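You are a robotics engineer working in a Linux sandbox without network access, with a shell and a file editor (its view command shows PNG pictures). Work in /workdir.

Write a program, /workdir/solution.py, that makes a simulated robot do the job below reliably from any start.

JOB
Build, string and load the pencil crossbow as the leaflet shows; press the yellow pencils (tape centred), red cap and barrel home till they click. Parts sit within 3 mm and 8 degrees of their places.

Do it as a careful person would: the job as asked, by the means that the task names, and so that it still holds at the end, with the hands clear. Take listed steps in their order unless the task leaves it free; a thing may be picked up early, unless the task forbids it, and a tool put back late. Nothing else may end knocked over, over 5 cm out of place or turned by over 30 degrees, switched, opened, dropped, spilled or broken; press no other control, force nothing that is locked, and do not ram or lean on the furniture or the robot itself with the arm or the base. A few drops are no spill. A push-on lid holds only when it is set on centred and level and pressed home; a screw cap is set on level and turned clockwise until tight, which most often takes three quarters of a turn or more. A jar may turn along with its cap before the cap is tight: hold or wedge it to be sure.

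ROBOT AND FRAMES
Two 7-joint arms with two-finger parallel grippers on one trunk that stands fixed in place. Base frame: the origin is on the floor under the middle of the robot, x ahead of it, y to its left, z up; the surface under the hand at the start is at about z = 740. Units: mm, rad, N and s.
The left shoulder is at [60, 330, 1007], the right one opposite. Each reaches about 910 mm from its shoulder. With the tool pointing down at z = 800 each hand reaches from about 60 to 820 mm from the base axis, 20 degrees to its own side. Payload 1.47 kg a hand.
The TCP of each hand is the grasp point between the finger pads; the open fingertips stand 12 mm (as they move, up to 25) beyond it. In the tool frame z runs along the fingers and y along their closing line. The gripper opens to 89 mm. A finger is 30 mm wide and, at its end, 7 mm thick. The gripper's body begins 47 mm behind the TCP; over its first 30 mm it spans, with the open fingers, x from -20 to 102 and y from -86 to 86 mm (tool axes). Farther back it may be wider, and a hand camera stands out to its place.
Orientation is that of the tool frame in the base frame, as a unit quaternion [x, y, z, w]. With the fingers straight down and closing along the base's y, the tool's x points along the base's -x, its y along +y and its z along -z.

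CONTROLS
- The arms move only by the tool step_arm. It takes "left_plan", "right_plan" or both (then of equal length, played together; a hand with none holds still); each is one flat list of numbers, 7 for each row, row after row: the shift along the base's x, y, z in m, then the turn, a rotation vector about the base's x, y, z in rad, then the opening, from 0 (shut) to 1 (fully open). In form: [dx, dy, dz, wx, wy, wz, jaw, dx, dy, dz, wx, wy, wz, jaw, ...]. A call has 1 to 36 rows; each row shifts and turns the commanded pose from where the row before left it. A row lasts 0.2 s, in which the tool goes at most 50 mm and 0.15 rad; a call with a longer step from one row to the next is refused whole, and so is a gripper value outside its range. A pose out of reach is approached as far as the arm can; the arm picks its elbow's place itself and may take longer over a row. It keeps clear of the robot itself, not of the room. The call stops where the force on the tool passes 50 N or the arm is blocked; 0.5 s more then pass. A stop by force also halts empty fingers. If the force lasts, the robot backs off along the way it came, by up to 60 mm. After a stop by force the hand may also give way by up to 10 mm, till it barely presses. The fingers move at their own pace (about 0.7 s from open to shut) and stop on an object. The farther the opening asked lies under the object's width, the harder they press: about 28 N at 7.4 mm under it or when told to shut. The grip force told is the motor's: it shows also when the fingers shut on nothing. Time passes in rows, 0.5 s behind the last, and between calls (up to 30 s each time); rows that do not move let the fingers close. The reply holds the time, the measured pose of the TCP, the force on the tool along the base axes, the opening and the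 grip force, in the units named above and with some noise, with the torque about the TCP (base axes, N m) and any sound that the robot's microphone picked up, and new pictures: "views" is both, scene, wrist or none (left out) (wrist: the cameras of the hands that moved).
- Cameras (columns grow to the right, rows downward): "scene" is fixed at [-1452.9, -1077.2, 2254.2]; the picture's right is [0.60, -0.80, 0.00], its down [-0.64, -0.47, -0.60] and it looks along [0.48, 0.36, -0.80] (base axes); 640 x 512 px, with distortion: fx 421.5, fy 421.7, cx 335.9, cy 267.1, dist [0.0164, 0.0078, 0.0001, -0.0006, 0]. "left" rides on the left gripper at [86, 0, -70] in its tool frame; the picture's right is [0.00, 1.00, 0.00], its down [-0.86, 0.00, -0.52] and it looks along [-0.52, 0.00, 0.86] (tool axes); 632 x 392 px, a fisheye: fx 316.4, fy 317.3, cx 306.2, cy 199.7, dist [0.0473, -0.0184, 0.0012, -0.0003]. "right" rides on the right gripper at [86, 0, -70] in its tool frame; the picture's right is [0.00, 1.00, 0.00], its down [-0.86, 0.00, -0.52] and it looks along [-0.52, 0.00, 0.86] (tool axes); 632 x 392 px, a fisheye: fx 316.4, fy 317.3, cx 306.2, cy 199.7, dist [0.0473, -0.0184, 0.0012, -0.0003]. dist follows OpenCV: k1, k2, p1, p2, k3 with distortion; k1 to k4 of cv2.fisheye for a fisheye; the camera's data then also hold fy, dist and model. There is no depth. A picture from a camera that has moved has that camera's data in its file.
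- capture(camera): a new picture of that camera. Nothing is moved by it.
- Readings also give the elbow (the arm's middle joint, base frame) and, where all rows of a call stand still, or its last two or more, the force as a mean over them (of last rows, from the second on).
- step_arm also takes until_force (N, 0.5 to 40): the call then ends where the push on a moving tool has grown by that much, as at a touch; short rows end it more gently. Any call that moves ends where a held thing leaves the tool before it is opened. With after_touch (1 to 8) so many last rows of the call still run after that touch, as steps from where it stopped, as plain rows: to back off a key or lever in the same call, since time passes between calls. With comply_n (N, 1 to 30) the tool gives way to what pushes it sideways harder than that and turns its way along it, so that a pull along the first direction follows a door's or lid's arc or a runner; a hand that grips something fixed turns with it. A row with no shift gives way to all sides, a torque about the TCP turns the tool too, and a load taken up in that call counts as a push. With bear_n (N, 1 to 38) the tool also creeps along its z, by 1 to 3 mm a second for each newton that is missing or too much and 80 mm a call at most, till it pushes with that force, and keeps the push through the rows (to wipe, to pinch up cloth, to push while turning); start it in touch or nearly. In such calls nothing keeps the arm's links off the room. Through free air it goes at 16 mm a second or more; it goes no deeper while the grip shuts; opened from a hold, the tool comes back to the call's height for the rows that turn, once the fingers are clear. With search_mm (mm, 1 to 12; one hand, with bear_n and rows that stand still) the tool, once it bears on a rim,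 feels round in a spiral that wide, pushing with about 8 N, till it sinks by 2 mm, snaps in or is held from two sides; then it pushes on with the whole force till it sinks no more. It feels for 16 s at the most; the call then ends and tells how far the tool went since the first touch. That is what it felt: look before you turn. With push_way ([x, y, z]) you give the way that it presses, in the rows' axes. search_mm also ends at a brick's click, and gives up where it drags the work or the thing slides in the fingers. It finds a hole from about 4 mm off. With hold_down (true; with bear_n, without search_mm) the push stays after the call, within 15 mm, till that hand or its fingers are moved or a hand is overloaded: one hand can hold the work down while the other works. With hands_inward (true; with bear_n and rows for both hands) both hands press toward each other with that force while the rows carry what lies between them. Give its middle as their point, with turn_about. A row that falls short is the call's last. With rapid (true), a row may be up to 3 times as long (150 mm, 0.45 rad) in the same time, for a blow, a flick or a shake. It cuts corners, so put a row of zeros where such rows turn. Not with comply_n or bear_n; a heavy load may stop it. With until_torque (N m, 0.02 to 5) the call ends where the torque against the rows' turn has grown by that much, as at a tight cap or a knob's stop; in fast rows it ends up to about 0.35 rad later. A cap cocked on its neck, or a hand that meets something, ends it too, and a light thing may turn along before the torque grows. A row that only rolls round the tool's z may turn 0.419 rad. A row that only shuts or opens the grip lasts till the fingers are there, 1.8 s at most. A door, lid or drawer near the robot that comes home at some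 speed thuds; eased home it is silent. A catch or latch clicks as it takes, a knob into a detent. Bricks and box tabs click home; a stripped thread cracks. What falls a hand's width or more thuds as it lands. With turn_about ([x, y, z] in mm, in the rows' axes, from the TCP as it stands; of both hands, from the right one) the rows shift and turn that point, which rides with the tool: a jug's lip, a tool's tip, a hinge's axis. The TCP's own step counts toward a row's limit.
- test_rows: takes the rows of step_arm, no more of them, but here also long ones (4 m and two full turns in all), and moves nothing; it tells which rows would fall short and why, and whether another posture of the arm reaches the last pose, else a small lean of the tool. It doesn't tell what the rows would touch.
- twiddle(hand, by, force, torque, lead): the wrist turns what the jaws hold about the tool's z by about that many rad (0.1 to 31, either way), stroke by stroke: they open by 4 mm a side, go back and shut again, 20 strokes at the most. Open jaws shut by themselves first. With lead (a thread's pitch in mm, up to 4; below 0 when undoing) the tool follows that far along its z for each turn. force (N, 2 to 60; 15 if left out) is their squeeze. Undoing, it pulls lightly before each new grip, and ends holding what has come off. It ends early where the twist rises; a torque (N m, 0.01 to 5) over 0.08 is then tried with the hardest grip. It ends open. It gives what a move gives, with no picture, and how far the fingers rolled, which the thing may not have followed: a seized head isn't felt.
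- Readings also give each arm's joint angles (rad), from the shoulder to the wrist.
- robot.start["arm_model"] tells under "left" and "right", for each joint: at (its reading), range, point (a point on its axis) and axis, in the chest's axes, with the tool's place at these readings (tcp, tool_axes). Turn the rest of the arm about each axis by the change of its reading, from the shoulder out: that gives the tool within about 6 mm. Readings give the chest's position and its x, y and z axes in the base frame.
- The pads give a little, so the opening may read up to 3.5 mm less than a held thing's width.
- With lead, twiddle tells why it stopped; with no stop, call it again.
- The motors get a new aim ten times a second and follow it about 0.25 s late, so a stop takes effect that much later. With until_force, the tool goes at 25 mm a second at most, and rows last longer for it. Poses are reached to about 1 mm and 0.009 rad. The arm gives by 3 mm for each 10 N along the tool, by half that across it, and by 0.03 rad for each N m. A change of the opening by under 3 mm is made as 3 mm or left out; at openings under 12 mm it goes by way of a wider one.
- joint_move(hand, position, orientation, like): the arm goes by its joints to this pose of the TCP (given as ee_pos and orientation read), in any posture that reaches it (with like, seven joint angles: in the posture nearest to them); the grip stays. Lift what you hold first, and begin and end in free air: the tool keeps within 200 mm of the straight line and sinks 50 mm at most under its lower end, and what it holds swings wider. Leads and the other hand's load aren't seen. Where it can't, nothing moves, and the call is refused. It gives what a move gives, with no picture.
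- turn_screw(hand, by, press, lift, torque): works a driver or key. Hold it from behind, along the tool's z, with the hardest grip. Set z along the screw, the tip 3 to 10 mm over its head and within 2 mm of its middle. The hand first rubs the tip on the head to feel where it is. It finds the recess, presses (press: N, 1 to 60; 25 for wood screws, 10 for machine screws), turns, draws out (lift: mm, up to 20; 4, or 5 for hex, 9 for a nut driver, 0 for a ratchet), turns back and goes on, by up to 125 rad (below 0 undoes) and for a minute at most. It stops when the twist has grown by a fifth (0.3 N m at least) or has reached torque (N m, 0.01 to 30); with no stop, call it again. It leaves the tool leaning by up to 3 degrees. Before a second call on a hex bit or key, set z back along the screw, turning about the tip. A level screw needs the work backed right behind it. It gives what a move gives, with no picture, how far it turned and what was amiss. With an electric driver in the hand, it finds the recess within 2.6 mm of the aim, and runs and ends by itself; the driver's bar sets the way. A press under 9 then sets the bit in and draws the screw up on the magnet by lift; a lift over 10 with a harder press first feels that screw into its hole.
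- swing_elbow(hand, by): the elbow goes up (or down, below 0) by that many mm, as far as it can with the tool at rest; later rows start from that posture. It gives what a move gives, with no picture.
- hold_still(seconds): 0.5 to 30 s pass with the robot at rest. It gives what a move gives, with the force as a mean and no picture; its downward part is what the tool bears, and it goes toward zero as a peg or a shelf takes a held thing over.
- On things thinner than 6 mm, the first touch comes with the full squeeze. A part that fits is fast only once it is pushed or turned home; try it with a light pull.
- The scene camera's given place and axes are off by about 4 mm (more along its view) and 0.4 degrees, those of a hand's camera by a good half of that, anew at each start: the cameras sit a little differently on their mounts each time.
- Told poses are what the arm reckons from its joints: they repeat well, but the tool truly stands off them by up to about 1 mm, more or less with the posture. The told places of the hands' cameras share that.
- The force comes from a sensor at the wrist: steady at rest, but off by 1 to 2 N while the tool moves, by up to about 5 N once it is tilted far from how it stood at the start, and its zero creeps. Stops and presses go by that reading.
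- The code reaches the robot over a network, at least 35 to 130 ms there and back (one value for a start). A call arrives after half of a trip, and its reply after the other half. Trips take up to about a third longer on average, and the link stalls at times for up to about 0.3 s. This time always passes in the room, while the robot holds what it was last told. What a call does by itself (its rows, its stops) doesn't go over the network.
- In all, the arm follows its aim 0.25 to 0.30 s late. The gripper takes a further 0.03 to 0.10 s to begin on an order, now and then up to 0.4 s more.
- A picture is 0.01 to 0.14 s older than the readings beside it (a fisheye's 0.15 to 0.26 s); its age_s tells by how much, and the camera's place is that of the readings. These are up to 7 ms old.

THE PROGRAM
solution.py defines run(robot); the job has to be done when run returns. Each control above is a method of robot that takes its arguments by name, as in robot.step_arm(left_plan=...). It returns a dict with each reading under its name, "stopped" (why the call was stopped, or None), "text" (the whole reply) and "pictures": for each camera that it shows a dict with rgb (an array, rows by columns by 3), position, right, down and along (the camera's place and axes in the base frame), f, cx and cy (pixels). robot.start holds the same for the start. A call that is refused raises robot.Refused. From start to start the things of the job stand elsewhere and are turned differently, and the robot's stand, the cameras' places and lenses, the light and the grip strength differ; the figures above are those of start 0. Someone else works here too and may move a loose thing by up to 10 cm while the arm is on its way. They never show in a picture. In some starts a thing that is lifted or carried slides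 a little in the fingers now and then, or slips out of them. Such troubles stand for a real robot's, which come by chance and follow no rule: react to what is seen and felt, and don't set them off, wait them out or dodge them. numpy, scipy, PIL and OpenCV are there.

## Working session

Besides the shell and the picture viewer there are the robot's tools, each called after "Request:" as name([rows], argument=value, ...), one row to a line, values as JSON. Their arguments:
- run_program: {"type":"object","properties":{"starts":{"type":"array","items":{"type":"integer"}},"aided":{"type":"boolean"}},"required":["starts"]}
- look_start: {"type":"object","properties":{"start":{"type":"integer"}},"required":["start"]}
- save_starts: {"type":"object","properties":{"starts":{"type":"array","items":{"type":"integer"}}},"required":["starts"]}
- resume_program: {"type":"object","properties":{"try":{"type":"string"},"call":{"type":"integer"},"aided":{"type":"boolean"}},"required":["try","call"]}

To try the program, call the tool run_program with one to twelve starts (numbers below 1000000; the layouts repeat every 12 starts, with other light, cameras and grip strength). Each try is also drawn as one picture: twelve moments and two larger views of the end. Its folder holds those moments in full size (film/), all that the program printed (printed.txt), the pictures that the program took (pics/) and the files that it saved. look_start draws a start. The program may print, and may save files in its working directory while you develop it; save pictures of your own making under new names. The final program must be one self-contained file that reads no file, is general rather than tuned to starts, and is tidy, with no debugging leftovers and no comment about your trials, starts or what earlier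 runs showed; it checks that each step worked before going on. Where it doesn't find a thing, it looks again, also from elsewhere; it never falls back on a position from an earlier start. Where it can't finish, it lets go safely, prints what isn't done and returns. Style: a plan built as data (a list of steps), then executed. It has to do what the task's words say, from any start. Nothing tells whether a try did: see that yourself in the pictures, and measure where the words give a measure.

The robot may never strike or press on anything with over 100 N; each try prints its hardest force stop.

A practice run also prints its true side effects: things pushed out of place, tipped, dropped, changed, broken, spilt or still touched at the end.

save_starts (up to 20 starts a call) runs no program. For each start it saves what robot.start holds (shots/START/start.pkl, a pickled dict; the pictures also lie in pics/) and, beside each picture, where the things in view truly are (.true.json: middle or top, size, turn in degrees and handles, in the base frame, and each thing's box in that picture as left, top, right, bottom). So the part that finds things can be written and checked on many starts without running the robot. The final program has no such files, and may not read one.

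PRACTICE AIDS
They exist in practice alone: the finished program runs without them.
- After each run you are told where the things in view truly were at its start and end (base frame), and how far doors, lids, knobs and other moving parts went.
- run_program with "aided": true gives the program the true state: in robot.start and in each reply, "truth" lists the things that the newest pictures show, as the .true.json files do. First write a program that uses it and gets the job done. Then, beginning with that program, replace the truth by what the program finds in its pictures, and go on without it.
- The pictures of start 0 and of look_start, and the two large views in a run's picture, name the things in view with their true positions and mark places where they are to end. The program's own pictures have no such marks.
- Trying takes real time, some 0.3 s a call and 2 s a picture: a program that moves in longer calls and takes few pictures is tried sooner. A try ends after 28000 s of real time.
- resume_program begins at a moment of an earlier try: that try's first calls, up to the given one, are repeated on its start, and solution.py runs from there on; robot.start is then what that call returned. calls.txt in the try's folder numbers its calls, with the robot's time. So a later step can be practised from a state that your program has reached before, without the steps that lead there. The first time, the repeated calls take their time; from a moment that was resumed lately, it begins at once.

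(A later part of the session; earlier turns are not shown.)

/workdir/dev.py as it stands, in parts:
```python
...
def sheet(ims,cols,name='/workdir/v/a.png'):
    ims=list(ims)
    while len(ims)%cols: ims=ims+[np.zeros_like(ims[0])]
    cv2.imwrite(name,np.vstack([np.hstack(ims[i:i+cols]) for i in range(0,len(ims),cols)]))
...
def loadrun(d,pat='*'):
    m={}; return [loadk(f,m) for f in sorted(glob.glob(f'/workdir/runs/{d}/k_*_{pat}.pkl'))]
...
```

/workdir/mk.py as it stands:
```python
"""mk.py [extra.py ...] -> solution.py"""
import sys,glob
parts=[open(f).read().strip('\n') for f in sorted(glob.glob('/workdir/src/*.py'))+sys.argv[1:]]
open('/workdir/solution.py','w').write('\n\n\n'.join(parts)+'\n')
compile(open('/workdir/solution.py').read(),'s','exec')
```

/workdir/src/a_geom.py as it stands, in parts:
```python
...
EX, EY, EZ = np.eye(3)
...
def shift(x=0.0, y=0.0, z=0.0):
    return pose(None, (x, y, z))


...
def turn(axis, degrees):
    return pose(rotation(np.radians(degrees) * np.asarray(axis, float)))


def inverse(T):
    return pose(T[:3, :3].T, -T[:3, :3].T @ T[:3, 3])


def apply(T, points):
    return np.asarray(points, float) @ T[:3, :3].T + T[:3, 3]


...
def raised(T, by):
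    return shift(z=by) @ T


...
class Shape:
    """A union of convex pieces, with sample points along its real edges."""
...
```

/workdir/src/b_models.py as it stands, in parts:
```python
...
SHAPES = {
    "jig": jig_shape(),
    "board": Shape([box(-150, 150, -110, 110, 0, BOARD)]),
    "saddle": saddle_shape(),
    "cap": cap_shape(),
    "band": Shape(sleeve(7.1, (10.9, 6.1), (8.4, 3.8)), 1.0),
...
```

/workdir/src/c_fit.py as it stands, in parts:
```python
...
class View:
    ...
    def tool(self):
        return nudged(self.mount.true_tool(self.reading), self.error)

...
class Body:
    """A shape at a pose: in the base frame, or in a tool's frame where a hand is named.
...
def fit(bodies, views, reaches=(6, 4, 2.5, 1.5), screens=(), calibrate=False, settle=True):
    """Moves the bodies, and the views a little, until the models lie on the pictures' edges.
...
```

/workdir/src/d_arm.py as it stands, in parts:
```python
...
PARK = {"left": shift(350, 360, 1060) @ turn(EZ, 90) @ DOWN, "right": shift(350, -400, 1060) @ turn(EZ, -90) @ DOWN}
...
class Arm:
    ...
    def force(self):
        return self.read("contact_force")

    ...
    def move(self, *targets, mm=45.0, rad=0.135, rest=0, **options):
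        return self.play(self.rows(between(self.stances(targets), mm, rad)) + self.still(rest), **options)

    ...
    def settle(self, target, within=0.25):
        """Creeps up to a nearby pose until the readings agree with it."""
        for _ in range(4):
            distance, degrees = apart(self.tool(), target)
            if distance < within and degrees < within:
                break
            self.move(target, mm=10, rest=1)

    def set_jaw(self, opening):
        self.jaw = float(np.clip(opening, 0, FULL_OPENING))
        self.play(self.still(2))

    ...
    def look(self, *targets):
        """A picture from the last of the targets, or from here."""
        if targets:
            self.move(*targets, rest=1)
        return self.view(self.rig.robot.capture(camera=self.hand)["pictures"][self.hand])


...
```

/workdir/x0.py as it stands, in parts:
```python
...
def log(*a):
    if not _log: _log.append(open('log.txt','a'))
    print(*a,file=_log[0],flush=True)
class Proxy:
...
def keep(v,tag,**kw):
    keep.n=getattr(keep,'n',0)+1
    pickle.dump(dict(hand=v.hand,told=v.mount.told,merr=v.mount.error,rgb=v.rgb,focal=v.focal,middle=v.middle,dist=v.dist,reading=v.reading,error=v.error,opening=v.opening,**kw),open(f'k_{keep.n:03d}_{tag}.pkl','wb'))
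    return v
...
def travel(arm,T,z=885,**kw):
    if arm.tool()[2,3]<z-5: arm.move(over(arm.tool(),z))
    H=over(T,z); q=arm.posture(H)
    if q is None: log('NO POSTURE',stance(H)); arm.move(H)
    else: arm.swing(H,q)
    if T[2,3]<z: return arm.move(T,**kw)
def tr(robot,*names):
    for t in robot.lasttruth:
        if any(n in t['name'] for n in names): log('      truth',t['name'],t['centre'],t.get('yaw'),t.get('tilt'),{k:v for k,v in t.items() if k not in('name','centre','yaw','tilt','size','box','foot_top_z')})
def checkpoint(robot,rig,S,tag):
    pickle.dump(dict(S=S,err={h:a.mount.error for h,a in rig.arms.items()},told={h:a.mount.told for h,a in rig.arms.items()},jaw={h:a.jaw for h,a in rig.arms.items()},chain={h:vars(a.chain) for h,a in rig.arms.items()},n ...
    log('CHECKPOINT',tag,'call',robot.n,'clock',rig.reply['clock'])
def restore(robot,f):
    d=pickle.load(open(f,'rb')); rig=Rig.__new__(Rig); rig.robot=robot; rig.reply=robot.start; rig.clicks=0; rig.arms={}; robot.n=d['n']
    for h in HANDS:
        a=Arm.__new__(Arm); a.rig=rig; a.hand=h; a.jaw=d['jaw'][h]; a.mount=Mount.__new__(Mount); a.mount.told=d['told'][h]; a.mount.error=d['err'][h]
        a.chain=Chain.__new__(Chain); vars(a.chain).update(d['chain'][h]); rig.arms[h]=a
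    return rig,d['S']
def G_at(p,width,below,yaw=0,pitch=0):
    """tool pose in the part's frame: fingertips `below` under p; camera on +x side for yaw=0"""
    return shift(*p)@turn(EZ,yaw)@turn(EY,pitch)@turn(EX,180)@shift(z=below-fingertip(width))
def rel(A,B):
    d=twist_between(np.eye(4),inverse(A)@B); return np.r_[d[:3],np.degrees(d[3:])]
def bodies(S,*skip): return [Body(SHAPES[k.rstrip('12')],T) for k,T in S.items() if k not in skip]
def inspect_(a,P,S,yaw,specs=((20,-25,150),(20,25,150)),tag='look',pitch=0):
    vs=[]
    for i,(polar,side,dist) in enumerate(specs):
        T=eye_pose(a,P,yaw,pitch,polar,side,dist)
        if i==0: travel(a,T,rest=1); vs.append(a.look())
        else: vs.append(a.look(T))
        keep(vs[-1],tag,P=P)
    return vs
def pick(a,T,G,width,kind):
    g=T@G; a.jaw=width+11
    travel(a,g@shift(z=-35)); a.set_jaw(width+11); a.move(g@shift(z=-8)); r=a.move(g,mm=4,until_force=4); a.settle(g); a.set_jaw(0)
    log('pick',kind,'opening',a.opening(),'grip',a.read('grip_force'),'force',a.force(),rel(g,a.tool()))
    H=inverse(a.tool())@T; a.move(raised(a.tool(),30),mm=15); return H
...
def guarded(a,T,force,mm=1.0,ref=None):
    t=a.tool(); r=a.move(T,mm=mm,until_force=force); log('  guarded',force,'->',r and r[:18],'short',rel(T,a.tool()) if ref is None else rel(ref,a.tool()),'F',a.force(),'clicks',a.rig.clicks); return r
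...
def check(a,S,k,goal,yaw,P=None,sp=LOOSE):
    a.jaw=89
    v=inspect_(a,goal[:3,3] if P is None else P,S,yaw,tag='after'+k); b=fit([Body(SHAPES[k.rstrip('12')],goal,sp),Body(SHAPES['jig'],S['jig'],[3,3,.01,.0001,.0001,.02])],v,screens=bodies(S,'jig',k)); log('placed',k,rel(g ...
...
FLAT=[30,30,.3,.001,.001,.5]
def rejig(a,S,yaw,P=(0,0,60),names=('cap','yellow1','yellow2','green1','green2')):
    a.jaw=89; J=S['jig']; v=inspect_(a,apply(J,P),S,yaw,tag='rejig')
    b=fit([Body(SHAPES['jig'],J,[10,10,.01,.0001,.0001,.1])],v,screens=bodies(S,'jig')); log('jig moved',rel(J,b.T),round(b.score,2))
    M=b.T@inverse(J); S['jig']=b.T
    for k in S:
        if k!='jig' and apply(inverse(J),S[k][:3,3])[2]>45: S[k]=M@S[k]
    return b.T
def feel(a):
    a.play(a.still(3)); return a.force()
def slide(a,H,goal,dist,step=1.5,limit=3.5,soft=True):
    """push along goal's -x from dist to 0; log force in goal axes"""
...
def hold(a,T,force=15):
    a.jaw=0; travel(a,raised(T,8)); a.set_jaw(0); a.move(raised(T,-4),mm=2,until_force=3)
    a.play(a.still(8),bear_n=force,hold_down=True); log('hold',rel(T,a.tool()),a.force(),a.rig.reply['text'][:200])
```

Request:
resume_program(try="014_start0", call=407, aided=true)

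```text
start 0: the program ran to its end; ended at 570 s after 38 calls; force stops 0; side effects: xb tip1 is still touched; xb string is still touched; picture: runs/015_start0/film.png
truly, at the start (base frame, mm): crossbow jig middle [391.0, 184.0, 774.0], turned -94.0 degrees; stock pencil middle [384.0, 457.0, 765.0], turned 2.0 degrees; stock pencil middle [385.0, 417.0, 765.0], turned 2.0 degrees; cross saddle middle [350.0, -267.0, 750.0], turned -61.0 degrees; wound band middle [530.0, 202.0, 746.0], turned -32.0 degrees; wound band middle [405.0, -88.0, 755.0], turned -90.0 degrees; banded clothes peg middle [334.0, -55.0, 763.0], turned 116.0 degrees; string tip middle [333.0, 24.0, 751.0], turned 16.0 degrees; string tip middle [350.0, -7.0, 763.0], turned 101.0 degrees; eraser-tipped dart middle [320.0, 375.0, 766.0], turned -178.0 degrees; taped pencil middle [382.0, 537.0, 765.0], turned -88.0 degrees; taped pencil middle [383.0, 497.0, 765.0], turned -88.0 degrees; cross cap middle [551.0, -160.0, 754.0], turned 111.0 degrees; short barrel middle [446.0, 378.0, 765.0], turned 2.0 degrees; clip board middle [400.0, -103.0, 750.0], turned -90.0 degrees; bowstring middle [327.0, 5.0, 753.0]
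truly, at the end (base frame, mm): crossbow jig middle [389.0, 182.0, 774.0], turned -95.0 degrees; stock pencil middle [386.0, 200.0, 804.0], turned 85.0 degrees; stock pencil middle [395.0, 200.0, 804.0], turned 85.0 degrees; cross saddle middle [385.0, 137.0, 798.0], turned -95.0 degrees; wound band middle [530.0, 202.0, 746.0], turned -32.0 degrees; wound band middle [438.0, 132.0, 796.0], turned -94.0 degrees; banded clothes peg middle [334.0, -55.0, 763.0], turned 116.0 degrees; string tip middle [349.0, 8.0, 850.0], turned -35.0 degrees; string tip middle [351.0, -7.0, 992.0], turned 101.0 degrees; eraser-tipped dart middle [320.0, 375.0, 766.0], turned -178.0 degrees; taped pencil middle [386.0, 141.0, 797.0], turned -95.0 degrees; taped pencil middle [385.0, 133.0, 797.0], turned -95.0 degrees; cross cap middle [384.0, 118.0, 810.0], turned -95.0 degrees; short barrel middle [446.0, 378.0, 765.0], turned 2.0 degrees; bowstring middle [349.0, 6.0, 934.0]; clip board middle [400.0, -103.0, 750.0], turned -90.0 degrees
```

```bash
cd /workdir && cat runs/015_start0/log.txt; python -c "
from dev import *
colour_map=lambda v,c:None
vs=loadrun('015_start0','hang')
ims=[cv2.putText(np.ascontiguousarray(v.rgb[:,:,::-1]),v.tag,(5,20),0,.6,(0,0,255),2) for v in vs]
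sheet(ims,3)
"
```

```text
[np.float64(0.6117588912760086), np.float64(0.7327216342094852), np.float64(0.6089700230234512), np.float64(0.6280639486287375)]
[[ -0.98   0.19  -0.   350.2 ]
 [ -0.19  -0.98   0.    -7.19]
 [ -0.     0.     1.   755.86]
 [  0.     0.     0.     1.  ]]
pick tip opening 22.8 grip 28.1 force [-0.4  0.1 -0.4] [-0.65  0.17  0.24 -0.1  -0.13  0.15]
CHECKPOINT tipheld call 425 clock 547.6
z [350.6   -7.19 810.76] [ 0.  -0.1  0. ]
      truth string tip [333.0, 24.0, 751.0] 16.0 90 {}
      truth string tip [351.0, -7.0, 818.0] 101.0 0 {}
      truth bowstring [330.0, -5.0, 781.0] None None {'corners': [[310.0, -19.0, 771.0], [310.0, -20.0, 766.0], [353.0, -7.0, 829.0], [336.0, 13.0, 749.0]], 'top_z': 829.0}
z [350.3   -7.39 835.46] [-0.2  0.  -0.1]
      truth string tip [333.0, 24.0, 751.0] 16.0 90 {}
      truth string tip [350.0, -7.0, 843.0] 101.0 0 {}
      truth bowstring [337.0, -6.0, 795.0] None None {'corners': [[326.0, -20.0, 767.0], [327.0, -20.0, 776.0], [351.0, 5.0, 840.0], [336.0, 13.0, 749.0]], 'top_z': 854.0}
z [350.4   -7.19 860.06] [-0.1 -0.1  0.2]
      truth string tip [333.0, 24.0, 751.0] 16.0 90 {}
      truth string tip [350.0, -7.0, 867.0] 101.0 0 {}
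      truth bowstring [350.0, 4.0, 812.0] None None {'corners': [[336.0, 13.0, 749.0], [352.0, -7.0, 879.0], [356.0, 1.0, 788.0], [336.0, 13.0, 749.0]], 'top_z': 879.0}
z [350.5   -7.09 884.76] [0.2 0.2 0. ]
      truth string tip [333.0, 31.0, 755.0] 31.0 2 {}
      truth string tip [350.0, -7.0, 892.0] 101.0 0 {}
      truth bowstring [343.0, 14.0, 836.0] None None {'corners': [[335.0, 29.0, 766.0], [352.0, -7.0, 904.0], [352.0, -7.0, 904.0], [335.0, 29.0, 766.0]], 'top_z': 904.0}
z [350.3   -6.79 909.36] [0. 0. 0.]
      truth string tip [348.0, 9.0, 776.0] -31.0 3 {}
      truth string tip [350.0, -7.0, 917.0] 101.0 0 {}
      truth bowstring [348.0, 6.0, 859.0] None None {'corners': [[347.0, 8.0, 787.0], [352.0, -7.0, 928.0], [352.0, -7.0, 928.0], [347.0, 8.0, 787.0]], 'top_z': 928.0}
z [350.6   -7.49 934.56] [ 0.1 -0.1  0. ]
      truth string tip [349.0, 8.0, 801.0] -35.0 4 {}
      truth string tip [351.0, -7.0, 942.0] 101.0 0 {}
      truth bowstring [349.0, 5.0, 884.0] None None {'corners': [[348.0, 7.0, 812.0], [353.0, -7.0, 953.0], [353.0, -7.0, 953.0], [348.0, 7.0, 851.0]], 'top_z': 953.0}
z [350.2   -7.59 959.86] [ 0.3 -0.1  0.3]
      truth string tip [349.0, 8.0, 826.0] -35.0 4 {}
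      truth string tip [350.0, -7.0, 967.0] 101.0 0 {}
      truth bowstring [349.0, 5.0, 909.0] None None {'corners': [[348.0, 7.0, 931.0], [352.0, -7.0, 978.0], [352.0, -7.0, 978.0], [348.0, 7.0, 931.0]], 'top_z': 978.0}
z [350.5   -7.19 984.06] [ 0.1 -0.1 -0.3]
      truth string tip [349.0, 8.0, 850.0] -35.0 4 {}
      truth string tip [351.0, -7.0, 992.0] 101.0 0 {}
      truth bowstring [349.0, 6.0, 934.0] None None {'corners': [[348.0, 7.0, 958.0], [352.0, -7.0, 1003.0], [352.0, -7.0, 1003.0], [348.0, 7.0, 958.0]], 'top_z': 1003.0}
CHECKPOINT tiphung call 445 clock 569.8
real 94.1297037601471 sim 569.8 calls 445
```

View /workdir/v/a.png

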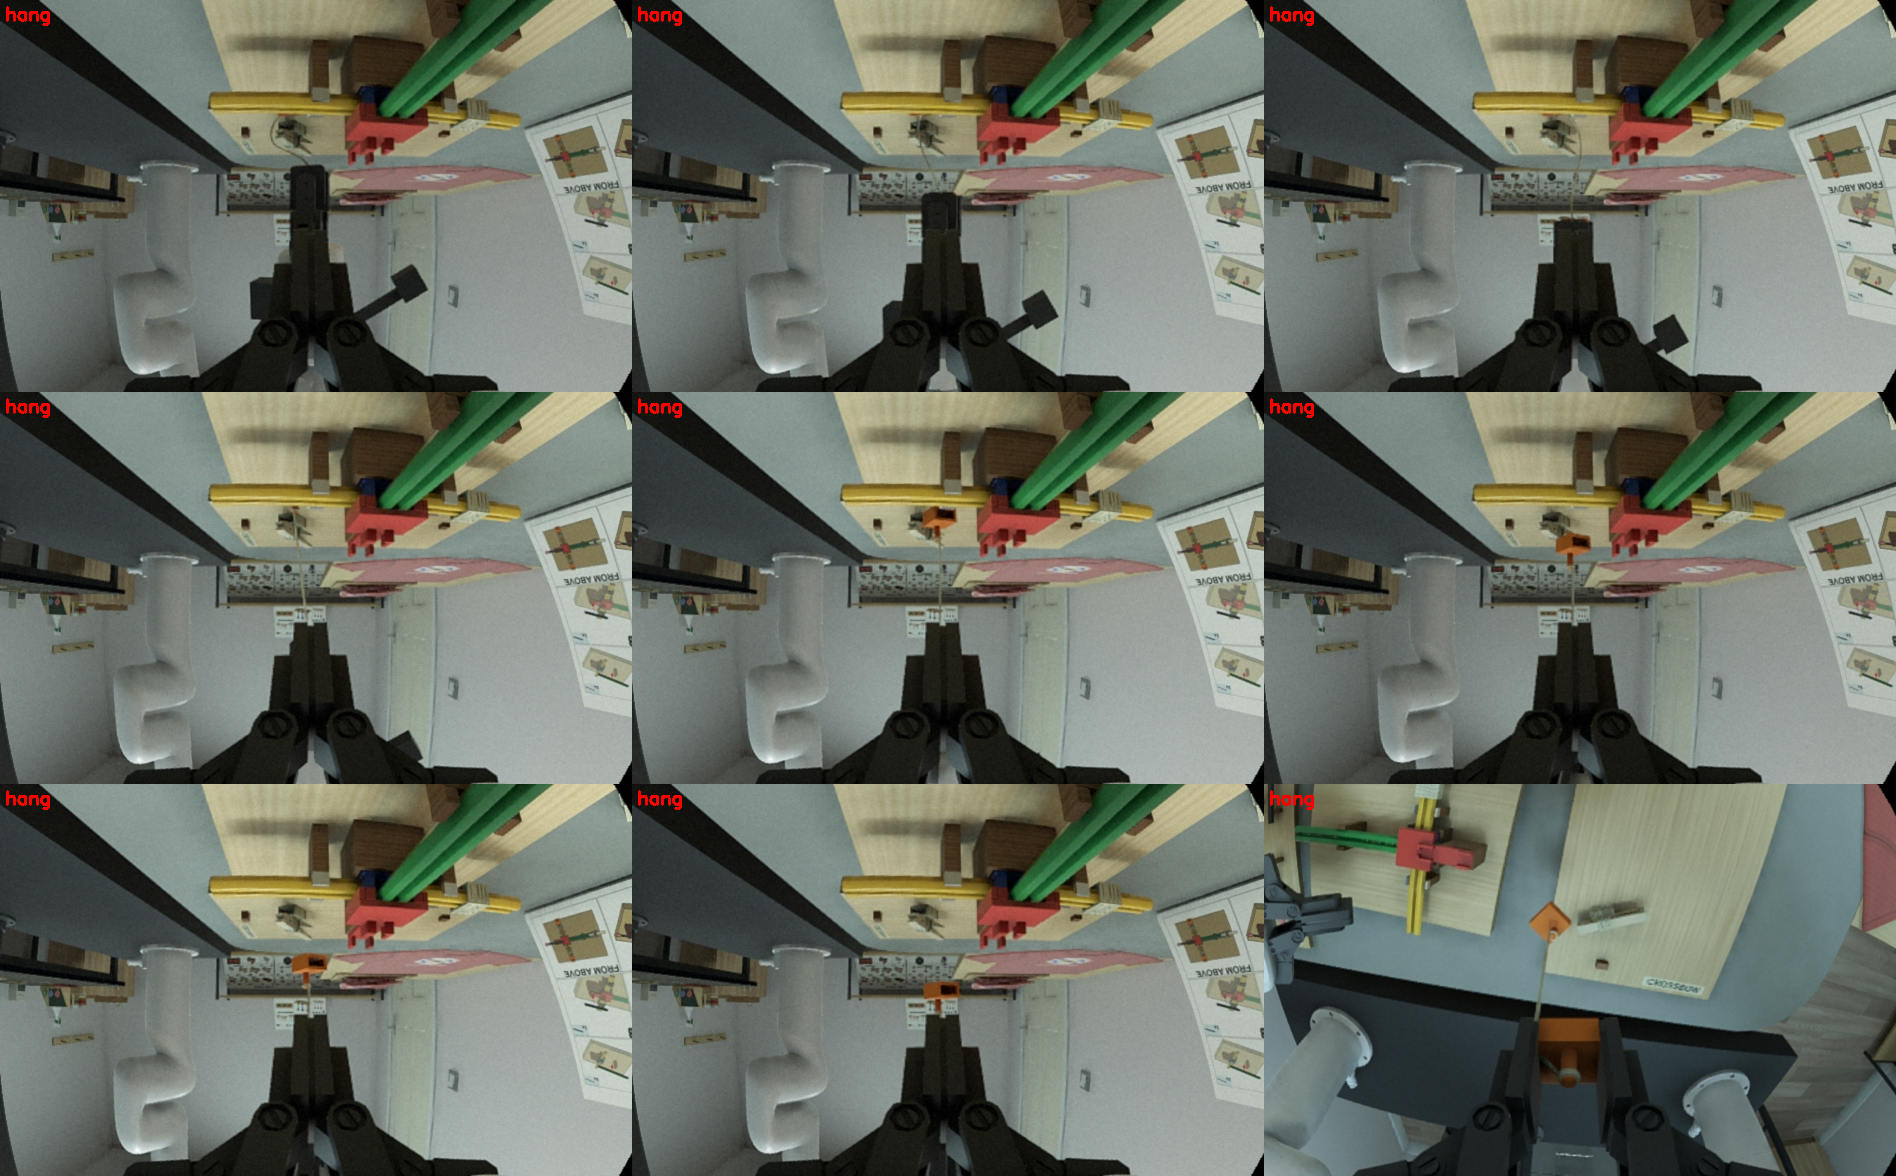

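```bash
cd /workdir && cat >> x0.py <<'EOF'
def mount(R,S,kind,name,H,goal,d,lift,limit=3.5,back=24):
    """d: distance at first touch; lift: centre height over goal when resting on the pencils"""
    robot=R.rig.robot
    top=raised(goal@shift(back),lift)
    R.move(raised(top@inverse(H),5),mm=12,rest=1)
    v=keep(R.look(),'hand'+kind,H=H,S=dict(S)); b=Body(SHAPES[kind],H,[2,1,.5,.03,.05,.05],hand=R.hand); fit([b,Body(SHAPES['jig'],S['jig'])],[v],screens=bodies(S,'jig',name)); log('inhand',rel(H,b.T),b.score,v.error[:3]); H=b.T
    R.settle(raised(top@inverse(H),2.5)); guarded(R,raised(top@inverse(H),-4),1.5,mm=.5,ref=top@inverse(H))
    p=rel(top,R.tool()@H); log('touch',p); H=H@shift(z=-p[2])
    R.move(raised(R.tool(),3)); pre=goal@shift(d+3)
    R.move(raised(pre@inverse(H),lift+3),mm=8,rest=3); log('F',R.force()); R.move(pre@inverse(H),mm=8); R.settle(pre@inverse(H),.15); keep(R.look(),'pre',H=H,S=dict(S)); log('F',feel(R))
    slide(R,H,goal@shift(-2),d+5,limit=limit)
    keep(R.look(),'low'); R.set_jaw(32); R.move(raised(R.tool(),40))
EOF
cat > x1.py <<'EOF'
def run(robot):
    t0=time.time()
    robot=Proxy(robot); rig,S=restore(robot,'/workdir/runs/015_start0/cp_tiphung.pkl'); L,R=rig.arms['left'],rig.arms['right']
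    J=S['jig']; H=S.pop('H')
    L.move(raised(L.tool(),60)); travel(L,PARK['left'])
    goal=J@shift(0,79.3,56.6)@turn(EZ,90)          # +x outward
    Hf=H@turn(EZ,180); SHAPES['tipr']=Shape([apply(turn(EZ,180),p) for p in SHAPES['tip'].pieces],1.2)
    hang=J@shift(-115,55,26+6.7+141+70)@turn(EZ,90)
    R.move(hang@inverse(Hf),mm=15,rad=.07,rest=4); keep(R.look(),'hang'); tr(robot,'string')
    R.move(raised(R.tool(),-55),mm=10,rest=4); keep(R.look(),'hang'); tr(robot,'string')
    R.move(raised(R.tool(),-25),mm=5,rest=4); keep(R.look(),'hang'); tr(robot,'string')
    R.move(J@shift(-40,85,125)@turn(EZ,90)@inverse(Hf),mm=10,rest=2); keep(R.look(),'hang'); tr(robot,'string')
    mount(R,S,'tipr','tipr1',Hf,goal,87.5+11.5-79.3,6.7+3.46,back=4)
    check(R,S,'tipr1',goal,-90); tr(robot,'string','jig')
    checkpoint(robot,rig,S,'tip1')
    log('real',time.time()-t0,'sim',rig.reply['clock'],'calls',robot.n)
EOF
python mk.py x0.py x1.py
```

```text
(no output)
```

Request:
resume_program(try="015_start0", call=445, aided=true)

```text
start 0: the program ran to its end; ended at 632 s after 47 calls; force stops 0; side effects: none; picture: runs/016_start0/film.png
truly, at the start (base frame, mm): crossbow jig middle [391.0, 184.0, 774.0], turned -94.0 degrees; stock pencil middle [384.0, 457.0, 765.0], turned 2.0 degrees; stock pencil middle [385.0, 417.0, 765.0], turned 2.0 degrees; cross saddle middle [350.0, -267.0, 750.0], turned -61.0 degrees; wound band middle [530.0, 202.0, 746.0], turned -32.0 degrees; wound band middle [405.0, -88.0, 755.0], turned -90.0 degrees; banded clothes peg middle [334.0, -55.0, 763.0], turned 116.0 degrees; string tip middle [333.0, 24.0, 751.0], turned 16.0 degrees; string tip middle [350.0, -7.0, 763.0], turned 101.0 degrees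; eraser-tipped dart middle [320.0, 375.0, 766.0], turned -178.0 degrees; taped pencil middle [382.0, 537.0, 765.0], turned -88.0 degrees; taped pencil middle [383.0, 497.0, 765.0], turned -88.0 degrees; cross cap middle [551.0, -160.0, 754.0], turned 111.0 degrees; short barrel middle [446.0, 378.0, 765.0], turned 2.0 degrees; clip board middle [400.0, -103.0, 750.0], turned -90.0 degrees; bowstring middle [327.0, 5.0, 753.0]
truly, at the end (base frame, mm): crossbow jig middle [387.0, 181.0, 774.0], turned -95.0 degrees; stock pencil middle [385.0, 200.0, 804.0], turned 85.0 degrees; stock pencil middle [394.0, 199.0, 804.0], turned 85.0 degrees; wound band middle [530.0, 202.0, 746.0], turned -32.0 degrees; wound band middle [436.0, 131.0, 796.0], turned -95.0 degrees; banded clothes peg middle [334.0, -55.0, 763.0], turned 116.0 degrees; string tip middle [444.0, 242.0, 780.0], turned -38.0 degrees; string tip middle [462.0, 129.0, 804.0], turned 85.0 degrees; eraser-tipped dart middle [320.0, 375.0, 766.0], turned -178.0 degrees; taped pencil middle [384.0, 140.0, 797.0], turned -95.0 degrees; taped pencil middle [383.0, 132.0, 797.0], turned -95.0 degrees; cross cap middle [382.0, 118.0, 810.0], turned -95.0 degrees; short barrel middle [446.0, 378.0, 765.0], turned 2.0 degrees; bowstring middle [456.0, 181.0, 782.0]; clip board middle [400.0, -103.0, 750.0], turned -90.0 degrees; pencil board middle [374.0, 457.0, 753.0], turned -88.0 degrees
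```

```bash
cd /workdir && cat runs/016_start0/log.txt; python -c "
from dev import *
colour_map=lambda v,c:None
vs=loadrun('016_start0')
ims=[cv2.putText(np.ascontiguousarray(v.rgb[:,:,::-1]),v.tag,(5,20),0,.6,(0,0,255),2) for v in vs]
sheet(ims,3)
"
```

```text
   # 448 579.1 {'right hand out of reach, approached as far as the arm can': 'row 18 (row 18: the arm is stretched; short by 5.0 mm and 0.0 rad)'}
      truth string tip [452.0, 261.0, 851.0] -37.0 5 {}
      truth string tip [442.0, 229.0, 991.0] 86.0 0 {}
      truth bowstring [447.0, 248.0, 934.0] None None {'corners': [[444.0, 229.0, 1002.0], [444.0, 229.0, 1002.0], [451.0, 258.0, 862.0], [451.0, 258.0, 862.0]], 'top_z': 1002.0}
      truth string tip [445.0, 244.0, 795.0] -37.0 3 {}
      truth string tip [442.0, 229.0, 936.0] 86.0 0 {}
      truth bowstring [444.0, 242.0, 878.0] None None {'corners': [[444.0, 229.0, 948.0], [444.0, 229.0, 948.0], [444.0, 243.0, 806.0], [444.0, 243.0, 806.0]], 'top_z': 948.0}
      truth string tip [444.0, 243.0, 780.0] -37.0 0 {}
      truth string tip [442.0, 229.0, 911.0] 86.0 0 {}
      truth bowstring [443.0, 250.0, 856.0] None None {'corners': [[441.0, 261.0, 833.0], [444.0, 229.0, 922.0], [444.0, 229.0, 922.0], [441.0, 261.0, 833.0]], 'top_z': 922.0}
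      truth string tip [444.0, 243.0, 780.0] -37.0 0 {}
      truth string tip [473.0, 170.0, 872.0] 85.0 0 {}
      truth bowstring [469.0, 199.0, 823.0] None None {'corners': [[443.0, 242.0, 792.0], [475.0, 170.0, 883.0], [475.0, 170.0, 883.0], [443.0, 242.0, 792.0]], 'top_z': 883.0}
inhand [-0.42  0.06 -0.22  0.68  0.74 -0.55] 0.7304299155974567 [-0.22 -0.16  0.05]
  guarded 1.5 -> stopped in row 6 ( short [ 0.06 -0.37 -0.31 -0.05 -0.12  0.19] F [-0.3  0.2  0.2] clicks 0
touch [ 0.01  0.36  0.31 -0.05  0.12 -0.2 ]
F [-0.2  0.3  0. ]
F [-0.2  0.1 -0.2]
   slide [24.43 -0.25 -0.04 -0.16  0.11 -0.2 ] F [0. 0. 0.]
   slide [22.81 -0.08 -0.14 -0.16  0.11 -0.08] F [-0.   0.   0.1]
   slide [22.05 -0.65 -0.24 -0.16  0.11 -0.2 ] F [-0.01  0.1   0.2 ]
   slide [20.85 -0.65 -0.34 -0.16  0.11 -0.2 ] F [ 0.19  0.12 -0.  ]
   slide [20.62 -0.53 -0.14 -0.04 -0.11 -0.31] F [ 2.81  1.14 -0.5 ]
   slide [18.75 -0.98  0.56 -0.04 -0.11 -0.19] F [ 3.15  0.77 -0.4 ]
   slide [15.72 -0.58 -0.24 -0.16  0.11 -0.2 ] F [-0.31  0.07 -0.1 ]
   slide [14.42 -0.58  0.06 -0.16  0.11 -0.08] F [ 0.03 -0.3   0.1 ]
   slide [13.03 -0.8  -0.34 -0.16  0.11 -0.08] F [-0.17 -0.32  0.  ]
   slide [11.61 -0.62 -0.34 -0.16  0.11 -0.2 ] F [-0.08 -0.21  0.  ]
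   slide [ 9.7  -0.58 -0.54 -0.16  0.11 -0.2 ] F [-0.18 -0.22  0.  ]
   slide [ 4.49 -0.62 -0.24 -0.16  0.11 -0.2 ] F [ 0.12 -0.19  0.4 ]
   slide [ 1.23 -0.79 -0.14 -0.16 -0.   -0.2 ] F [ 1.55 -0.57  0.8 ]
   slide [ 1.14 -0.85 -0.14 -0.04  0.   -0.2 ] F [3.28 0.38 0.1 ]
   slide [ 0.11 -1.29  0.16 -0.15 -0.12 -0.31] F [ 4.09  0.24 -0.  ]
placed tipr1 [-1.22 -1.51  0.01  0.17  0.66 -0.66] 0.75
      truth crossbow jig [387.0, 181.0, 774.0] -95.0 0 {}
      truth string tip [444.0, 242.0, 780.0] -38.0 0 {}
      truth string tip [462.0, 129.0, 804.0] 85.0 1 {}
      truth bowstring [456.0, 181.0, 782.0] None None {'corners': [[443.0, 241.0, 792.0], [464.0, 128.0, 815.0], [464.0, 128.0, 815.0], [443.0, 241.0, 792.0]], 'top_z': 815.0}
CHECKPOINT tip1 call 492 clock 631.7
real 150.1377170085907 sim 631.7 calls 492
```

View /workdir/v/a.png

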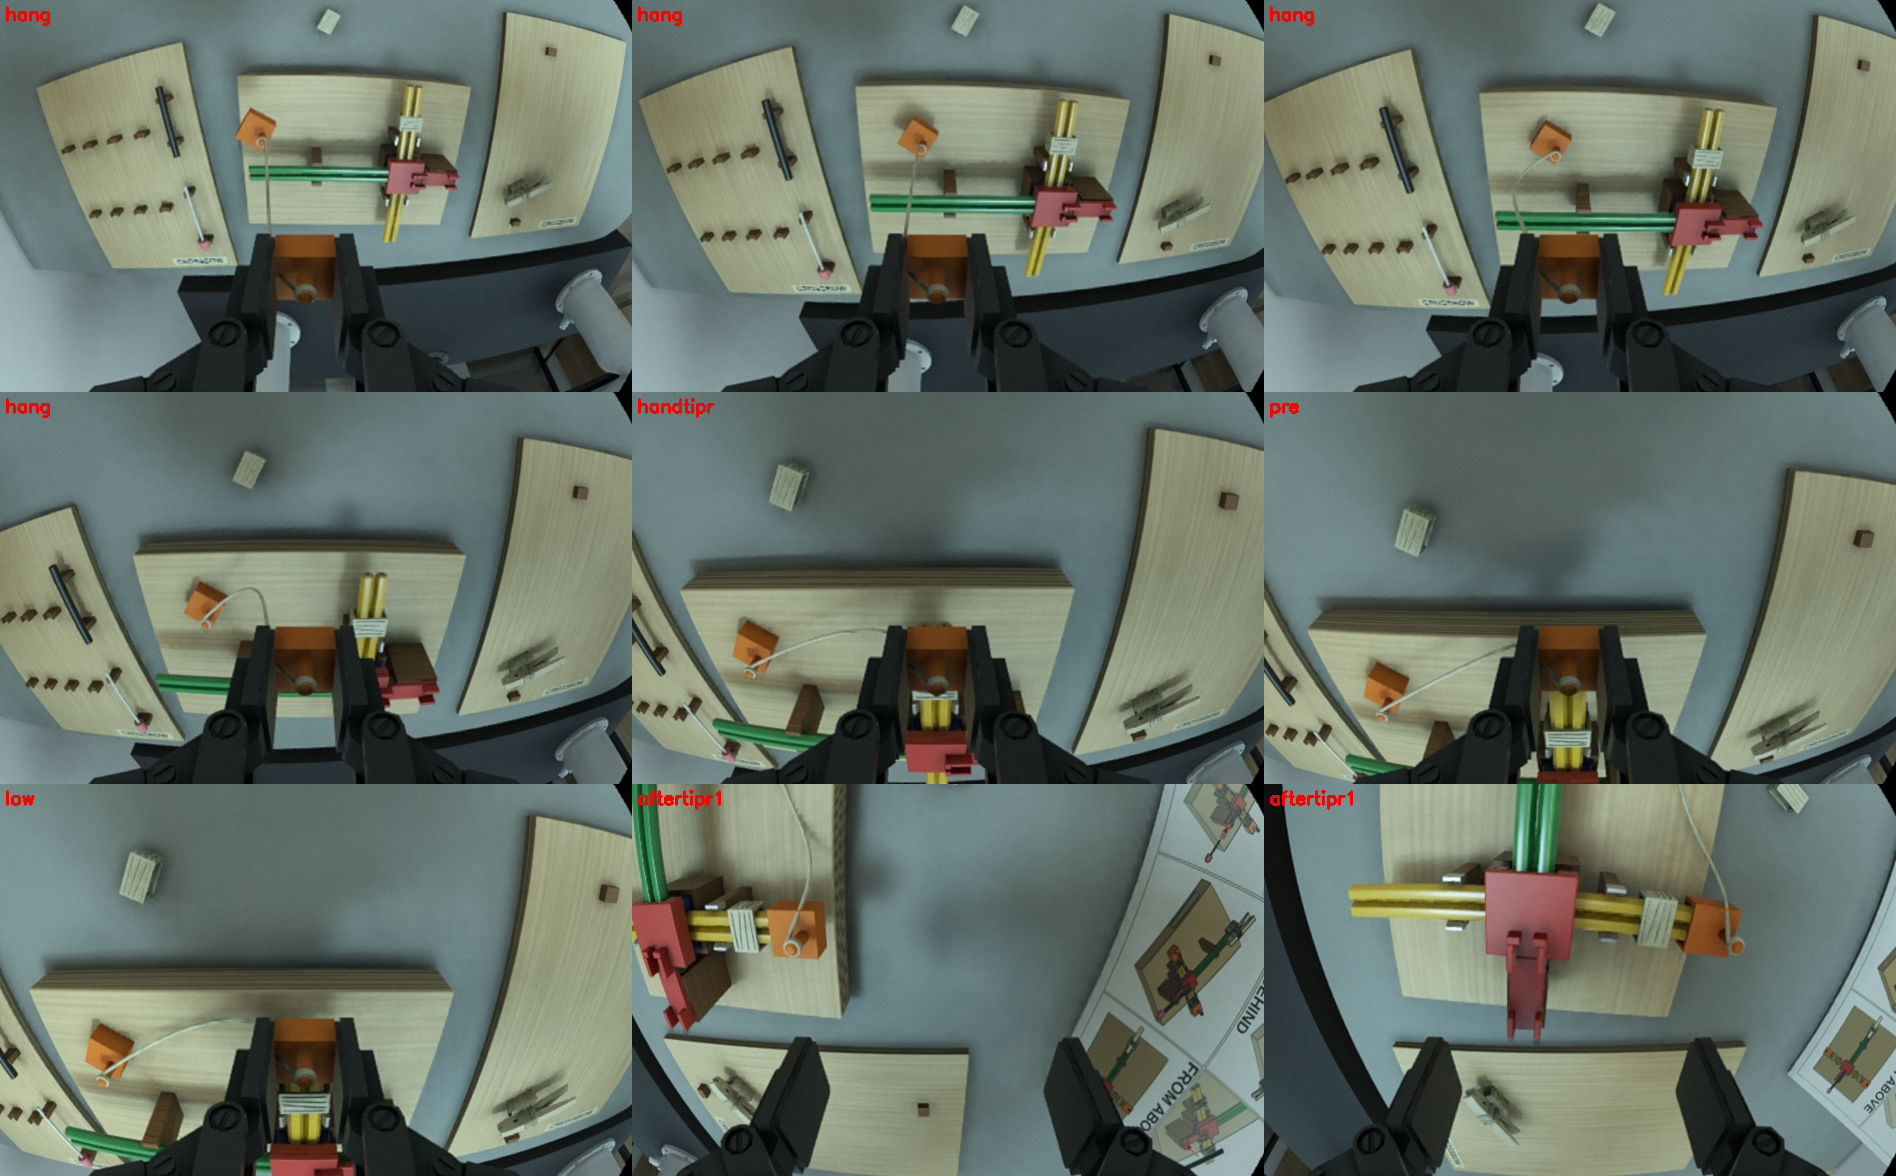

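```bash
cd /workdir && cat > x1.py <<'EOF'
def run(robot):
    t0=time.time()
    robot=Proxy(robot); rig,S=restore(robot,'/workdir/runs/016_start0/cp_tip1.pkl'); L,R=rig.arms['left'],rig.arms['right']
    SHAPES['tipr']=Shape([apply(turn(EZ,180),p) for p in SHAPES['tip'].pieces],1.2)
    J=rejig(R,S,-90)
    R.jaw=89; v=inspect_(R,[444,242,780],S,-90,((20,-25,175),(20,25,175)),tag='findtip')
    bs=[fit([Body(SHAPES['tipr'],shift(444,242,772.8)@turn(EZ,-38+a),FLAT)],v,(8,6,4,3,2),screens=bodies(S)) for a in (0,90,180,270)]; log([b.score for b in bs])
    B=max(bs,key=lambda b:b.score).T; log(B)
    H=pick(R,B,G_at((0,0,0),23,4,yaw=180),23,'tip')
    R.move(raised(R.tool(),15)); F0=feel(R)
    goal=J@shift(0,-79.3,56.6)@turn(EZ,-90)
    R.move(J@shift(-50,0,100)@turn(EZ,-90)@inverse(H),mm=15,rad=.1,rest=3); log('F',R.force()-F0)
    R.move(J@shift(-10,-40,90)@turn(EZ,-90)@inverse(H),mm=15,rad=.1,rest=3); log('F',R.force()-F0)
    hold(L,J@shift(-150,-55,26)@turn(EY,-30)@G_at((0,0,0),0,0,yaw=90))
    checkpoint(robot,rig,dict(S,H=H),'tip2held')
    for y in (-50,-60,-70,-80,-90,-100):
        R.move(J@shift(0,y,75)@turn(EZ,-90)@inverse(H),mm=5,rest=3); log(y,'F',J[:3,:3].T@(R.force()-F0),L.force()); keep(R.look(),'pull'); tr(robot,'string tip')
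    mount(R,S,'tipr','tipr2',H,goal,87.5+11.5-79.3,6.7+3.46,back=4,limit=10)
    L.move(raised(L.tool(),40)); travel(L,PARK['left'])
    check(R,S,'tipr2',goal,-90); tr(robot,'string','jig')
    checkpoint(robot,rig,S,'tip2')
    log('real',time.time()-t0,'sim',rig.reply['clock'],'calls',robot.n)
EOF
python mk.py x0.py x1.py
```

```text
(no output)
```

Request:
resume_program(try="016_start0", call=492, aided=true)

```text
start 0: the program ran to its end; ended at 738 s after 90 calls; force stops 0; side effects: none; picture: runs/017_start0/film.png
truly, at the start (base frame, mm): crossbow jig middle [391.0, 184.0, 774.0], turned -94.0 degrees; stock pencil middle [384.0, 457.0, 765.0], turned 2.0 degrees; stock pencil middle [385.0, 417.0, 765.0], turned 2.0 degrees; cross saddle middle [350.0, -267.0, 750.0], turned -61.0 degrees; wound band middle [530.0, 202.0, 746.0], turned -32.0 degrees; wound band middle [405.0, -88.0, 755.0], turned -90.0 degrees; banded clothes peg middle [334.0, -55.0, 763.0], turned 116.0 degrees; string tip middle [333.0, 24.0, 751.0], turned 16.0 degrees; string tip middle [350.0, -7.0, 763.0], turned 101.0 degrees; eraser-tipped dart middle [320.0, 375.0, 766.0], turned -178.0 degrees; taped pencil middle [382.0, 537.0, 765.0], turned -88.0 degrees; taped pencil middle [383.0, 497.0, 765.0], turned -88.0 degrees; cross cap middle [551.0, -160.0, 754.0], turned 111.0 degrees; short barrel middle [446.0, 378.0, 765.0], turned 2.0 degrees; clip board middle [400.0, -103.0, 750.0], turned -90.0 degrees; bowstring middle [327.0, 5.0, 753.0]
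truly, at the end (base frame, mm): crossbow jig middle [388.0, 181.0, 774.0], turned -95.0 degrees; stock pencil middle [386.0, 200.0, 804.0], turned 85.0 degrees; stock pencil middle [394.0, 200.0, 804.0], turned 85.0 degrees; cross saddle middle [384.0, 136.0, 798.0], turned -95.0 degrees; wound band middle [530.0, 202.0, 746.0], turned -32.0 degrees; wound band middle [436.0, 131.0, 796.0], turned -95.0 degrees; banded clothes peg middle [334.0, -55.0, 763.0], turned 116.0 degrees; string tip middle [305.0, 143.0, 804.0], turned -95.0 degrees; string tip middle [462.0, 129.0, 804.0], turned 85.0 degrees; taped pencil middle [384.0, 140.0, 797.0], turned -95.0 degrees; taped pencil middle [383.0, 132.0, 797.0], turned -95.0 degrees; cross cap middle [382.0, 117.0, 810.0], turned -95.0 degrees; bowstring middle [383.0, 136.0, 816.0]; clip board middle [400.0, -103.0, 750.0], turned -90.0 degrees; pencil board middle [374.0, 457.0, 753.0], turned -88.0 degrees
```

```bash
cd /workdir && cat runs/017_start0/log.txt; python -c "
from dev import *
colour_map=lambda v,c:None
vs=loadrun('017_start0')[3:]
ims=[cv2.putText(np.ascontiguousarray(v.rgb[:,:,::-1]),v.tag,(5,20),0,.6,(0,0,255),2) for v in vs]
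sheet(ims,3)
"
```

```text
jig moved [ 0.91 -1.63 -0.    0.    0.   -0.6 ] 0.71
[np.float64(0.5756417783440733), np.float64(0.6131131503107772), np.float64(0.6491870388315113), np.float64(0.7593616782334608)]
[[ -0.62   0.79  -0.   443.64]
 [ -0.79  -0.62   0.   241.46]
 [  0.     0.     1.   772.95]
 [  0.     0.     0.     1.  ]]
pick tip opening 23.2 grip 27.9 force [-0.1 -0.2  2. ] [-0.51 -0.42  0.04  0.15 -0.31 -0.05]
F [-0.3 -0.1  0.2]
F [0.9 0.  0.1]
hold [ 0.73  1.41 -1.83  0.02  0.03 -0.05] [-5.3  5.  14.9] clock: 673.4
left_ee_pos: [344.2, 301.9, 789.2]
left_orientation: [0.965, -0.045, -0.012, 0.258]
left_contact_force: [-5.3, 5.0, 14.9]
left_mean force: [-5.24, 5.15, 14.52]
left_still pressing with: 1
CHECKPOINT tip2held call 525 clock 673.4
-50 F [-0.34  1.47  0.5 ] [-5.4  4.9 14.8]
      truth string tip [334.0, 142.0, 823.0] -95.0 1 {}
      truth string tip [462.0, 129.0, 804.0] 85.0 3 {}
-60 F [-0.31  2.18  0.3 ] [-5.4  5.  14.8]
      truth string tip [324.0, 143.0, 822.0] -95.0 1 {}
      truth string tip [462.0, 129.0, 804.0] 85.0 3 {}
-70 F [-0.13  2.4   0.3 ] [-5.3  5.  14.9]
      truth string tip [314.0, 143.0, 822.0] -95.0 1 {}
      truth string tip [462.0, 129.0, 804.0] 85.0 3 {}
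-80 F [-0.05  2.71  0.3 ] [-5.3  5.  14.9]
      truth string tip [303.0, 144.0, 823.0] -95.0 1 {}
      truth string tip [462.0, 129.0, 804.0] 85.0 3 {}
-90 F [-0.46  2.77  0.2 ] [-5.4  5.  14.8]
      truth string tip [294.0, 145.0, 822.0] -95.0 1 {}
      truth string tip [462.0, 129.0, 804.0] 85.0 3 {}
-100 F [-0.3   3.19  0.3 ] [-5.3  5.1 14.8]
      truth string tip [284.0, 146.0, 822.0] -95.0 1 {}
inhand [-0.25 -0.68 -0.08  0.18 -0.25 -0.54] 0.7211664418925856 [-0.37  0.21  0.41]
  guarded 1.5 -> stopped in row 7 ( short [ 0.41  0.1  -0.43  0.2  -0.08  0.01] F [1.9 0.5 0.2] clicks 0
touch [-0.38  0.03  0.43 -0.2  -0.08 -0.01]
F [3.1 0.3 0.3]
F [2.7 0.3 0.4]
   slide [24.96 -0.66 -0.23  0.    0.5  -0.01] F [0. 0. 0.]
   slide [23.46 -0.8  -0.73  0.    0.5  -0.01] F [ 0.44 -0.36 -0.1 ]
   slide [21.96 -0.84 -0.13  0.    0.5  -0.01] F [ 0.33 -0.27 -0.1 ]
   slide [20.67  0.04 -0.43  0.    0.5  -0.01] F [ 0.73 -0.23 -0.2 ]
   slide [18.96  0.12  0.07  0.12  0.51 -0.01] F [ 0.43 -0.26 -0.1 ]
   slide [17.39 -0.23 -0.33  0.12  0.51 -0.01] F [0.58 0.26 0.1 ]
   slide [15.46 -0.01 -0.03  0.12  0.51 -0.01] F [ 0.53 -0.25 -0.2 ]
   slide [14.17 -0.23 -0.33  0.12  0.51 -0.13] F [0.4  0.04 0.1 ]
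   slide [12.46 -0.19 -0.53  0.12  0.51 -0.01] F [ 0.63 -0.24  0.1 ]
   slide [11.48 -0.44 -0.43  0.23  0.51 -0.13] F [1.38 1.34 0.  ]
   slide [ 9.65 -0.25  0.07  0.12  0.51 -0.01] F [ 1.1  0.1 -0.2]
   slide [ 5.13 -0.18 -0.53  0.12  0.51 -0.01] F [ 0.83 -0.32  0.3 ]
   slide [ 1.52 -0.32 -0.23  0.12  0.51 -0.13] F [ 2.06  0.5  -0.2 ]
   slide [ 1.51 -0.37 -0.14  0.02  0.27 -0.01] F [ 5.71  0.14 -0.3 ]
   slide [ 1.45 -0.4  -0.24  0.26 -0.06  0.22] F [8.7  1.52 0.9 ]
   slide [ 1.48 -0.29 -0.34  0.27 -0.17  0.22] F [9.38 0.68 0.7 ]
   slide [ 1.32 -0.21 -0.35  0.27 -0.29  0.33] F [11.05  1.04  0.9 ]
placed tipr2 [-0.72 -0.17  0.29  0.23 -2.36  0.05] 0.8
      truth crossbow jig [388.0, 181.0, 774.0] -95.0 0 {}
      truth string tip [305.0, 143.0, 804.0] -95.0 3 {}
      truth string tip [462.0, 129.0, 804.0] 85.0 3 {}
      truth bowstring [383.0, 136.0, 816.0] None None {'corners': [[304.0, 144.0, 816.0], [463.0, 129.0, 816.0], [463.0, 129.0, 816.0], [304.0, 144.0, 816.0]], 'top_z': 816.0}
CHECKPOINT tip2 call 582 clock 738.4
real 325.765291929245 sim 738.4 calls 582
```

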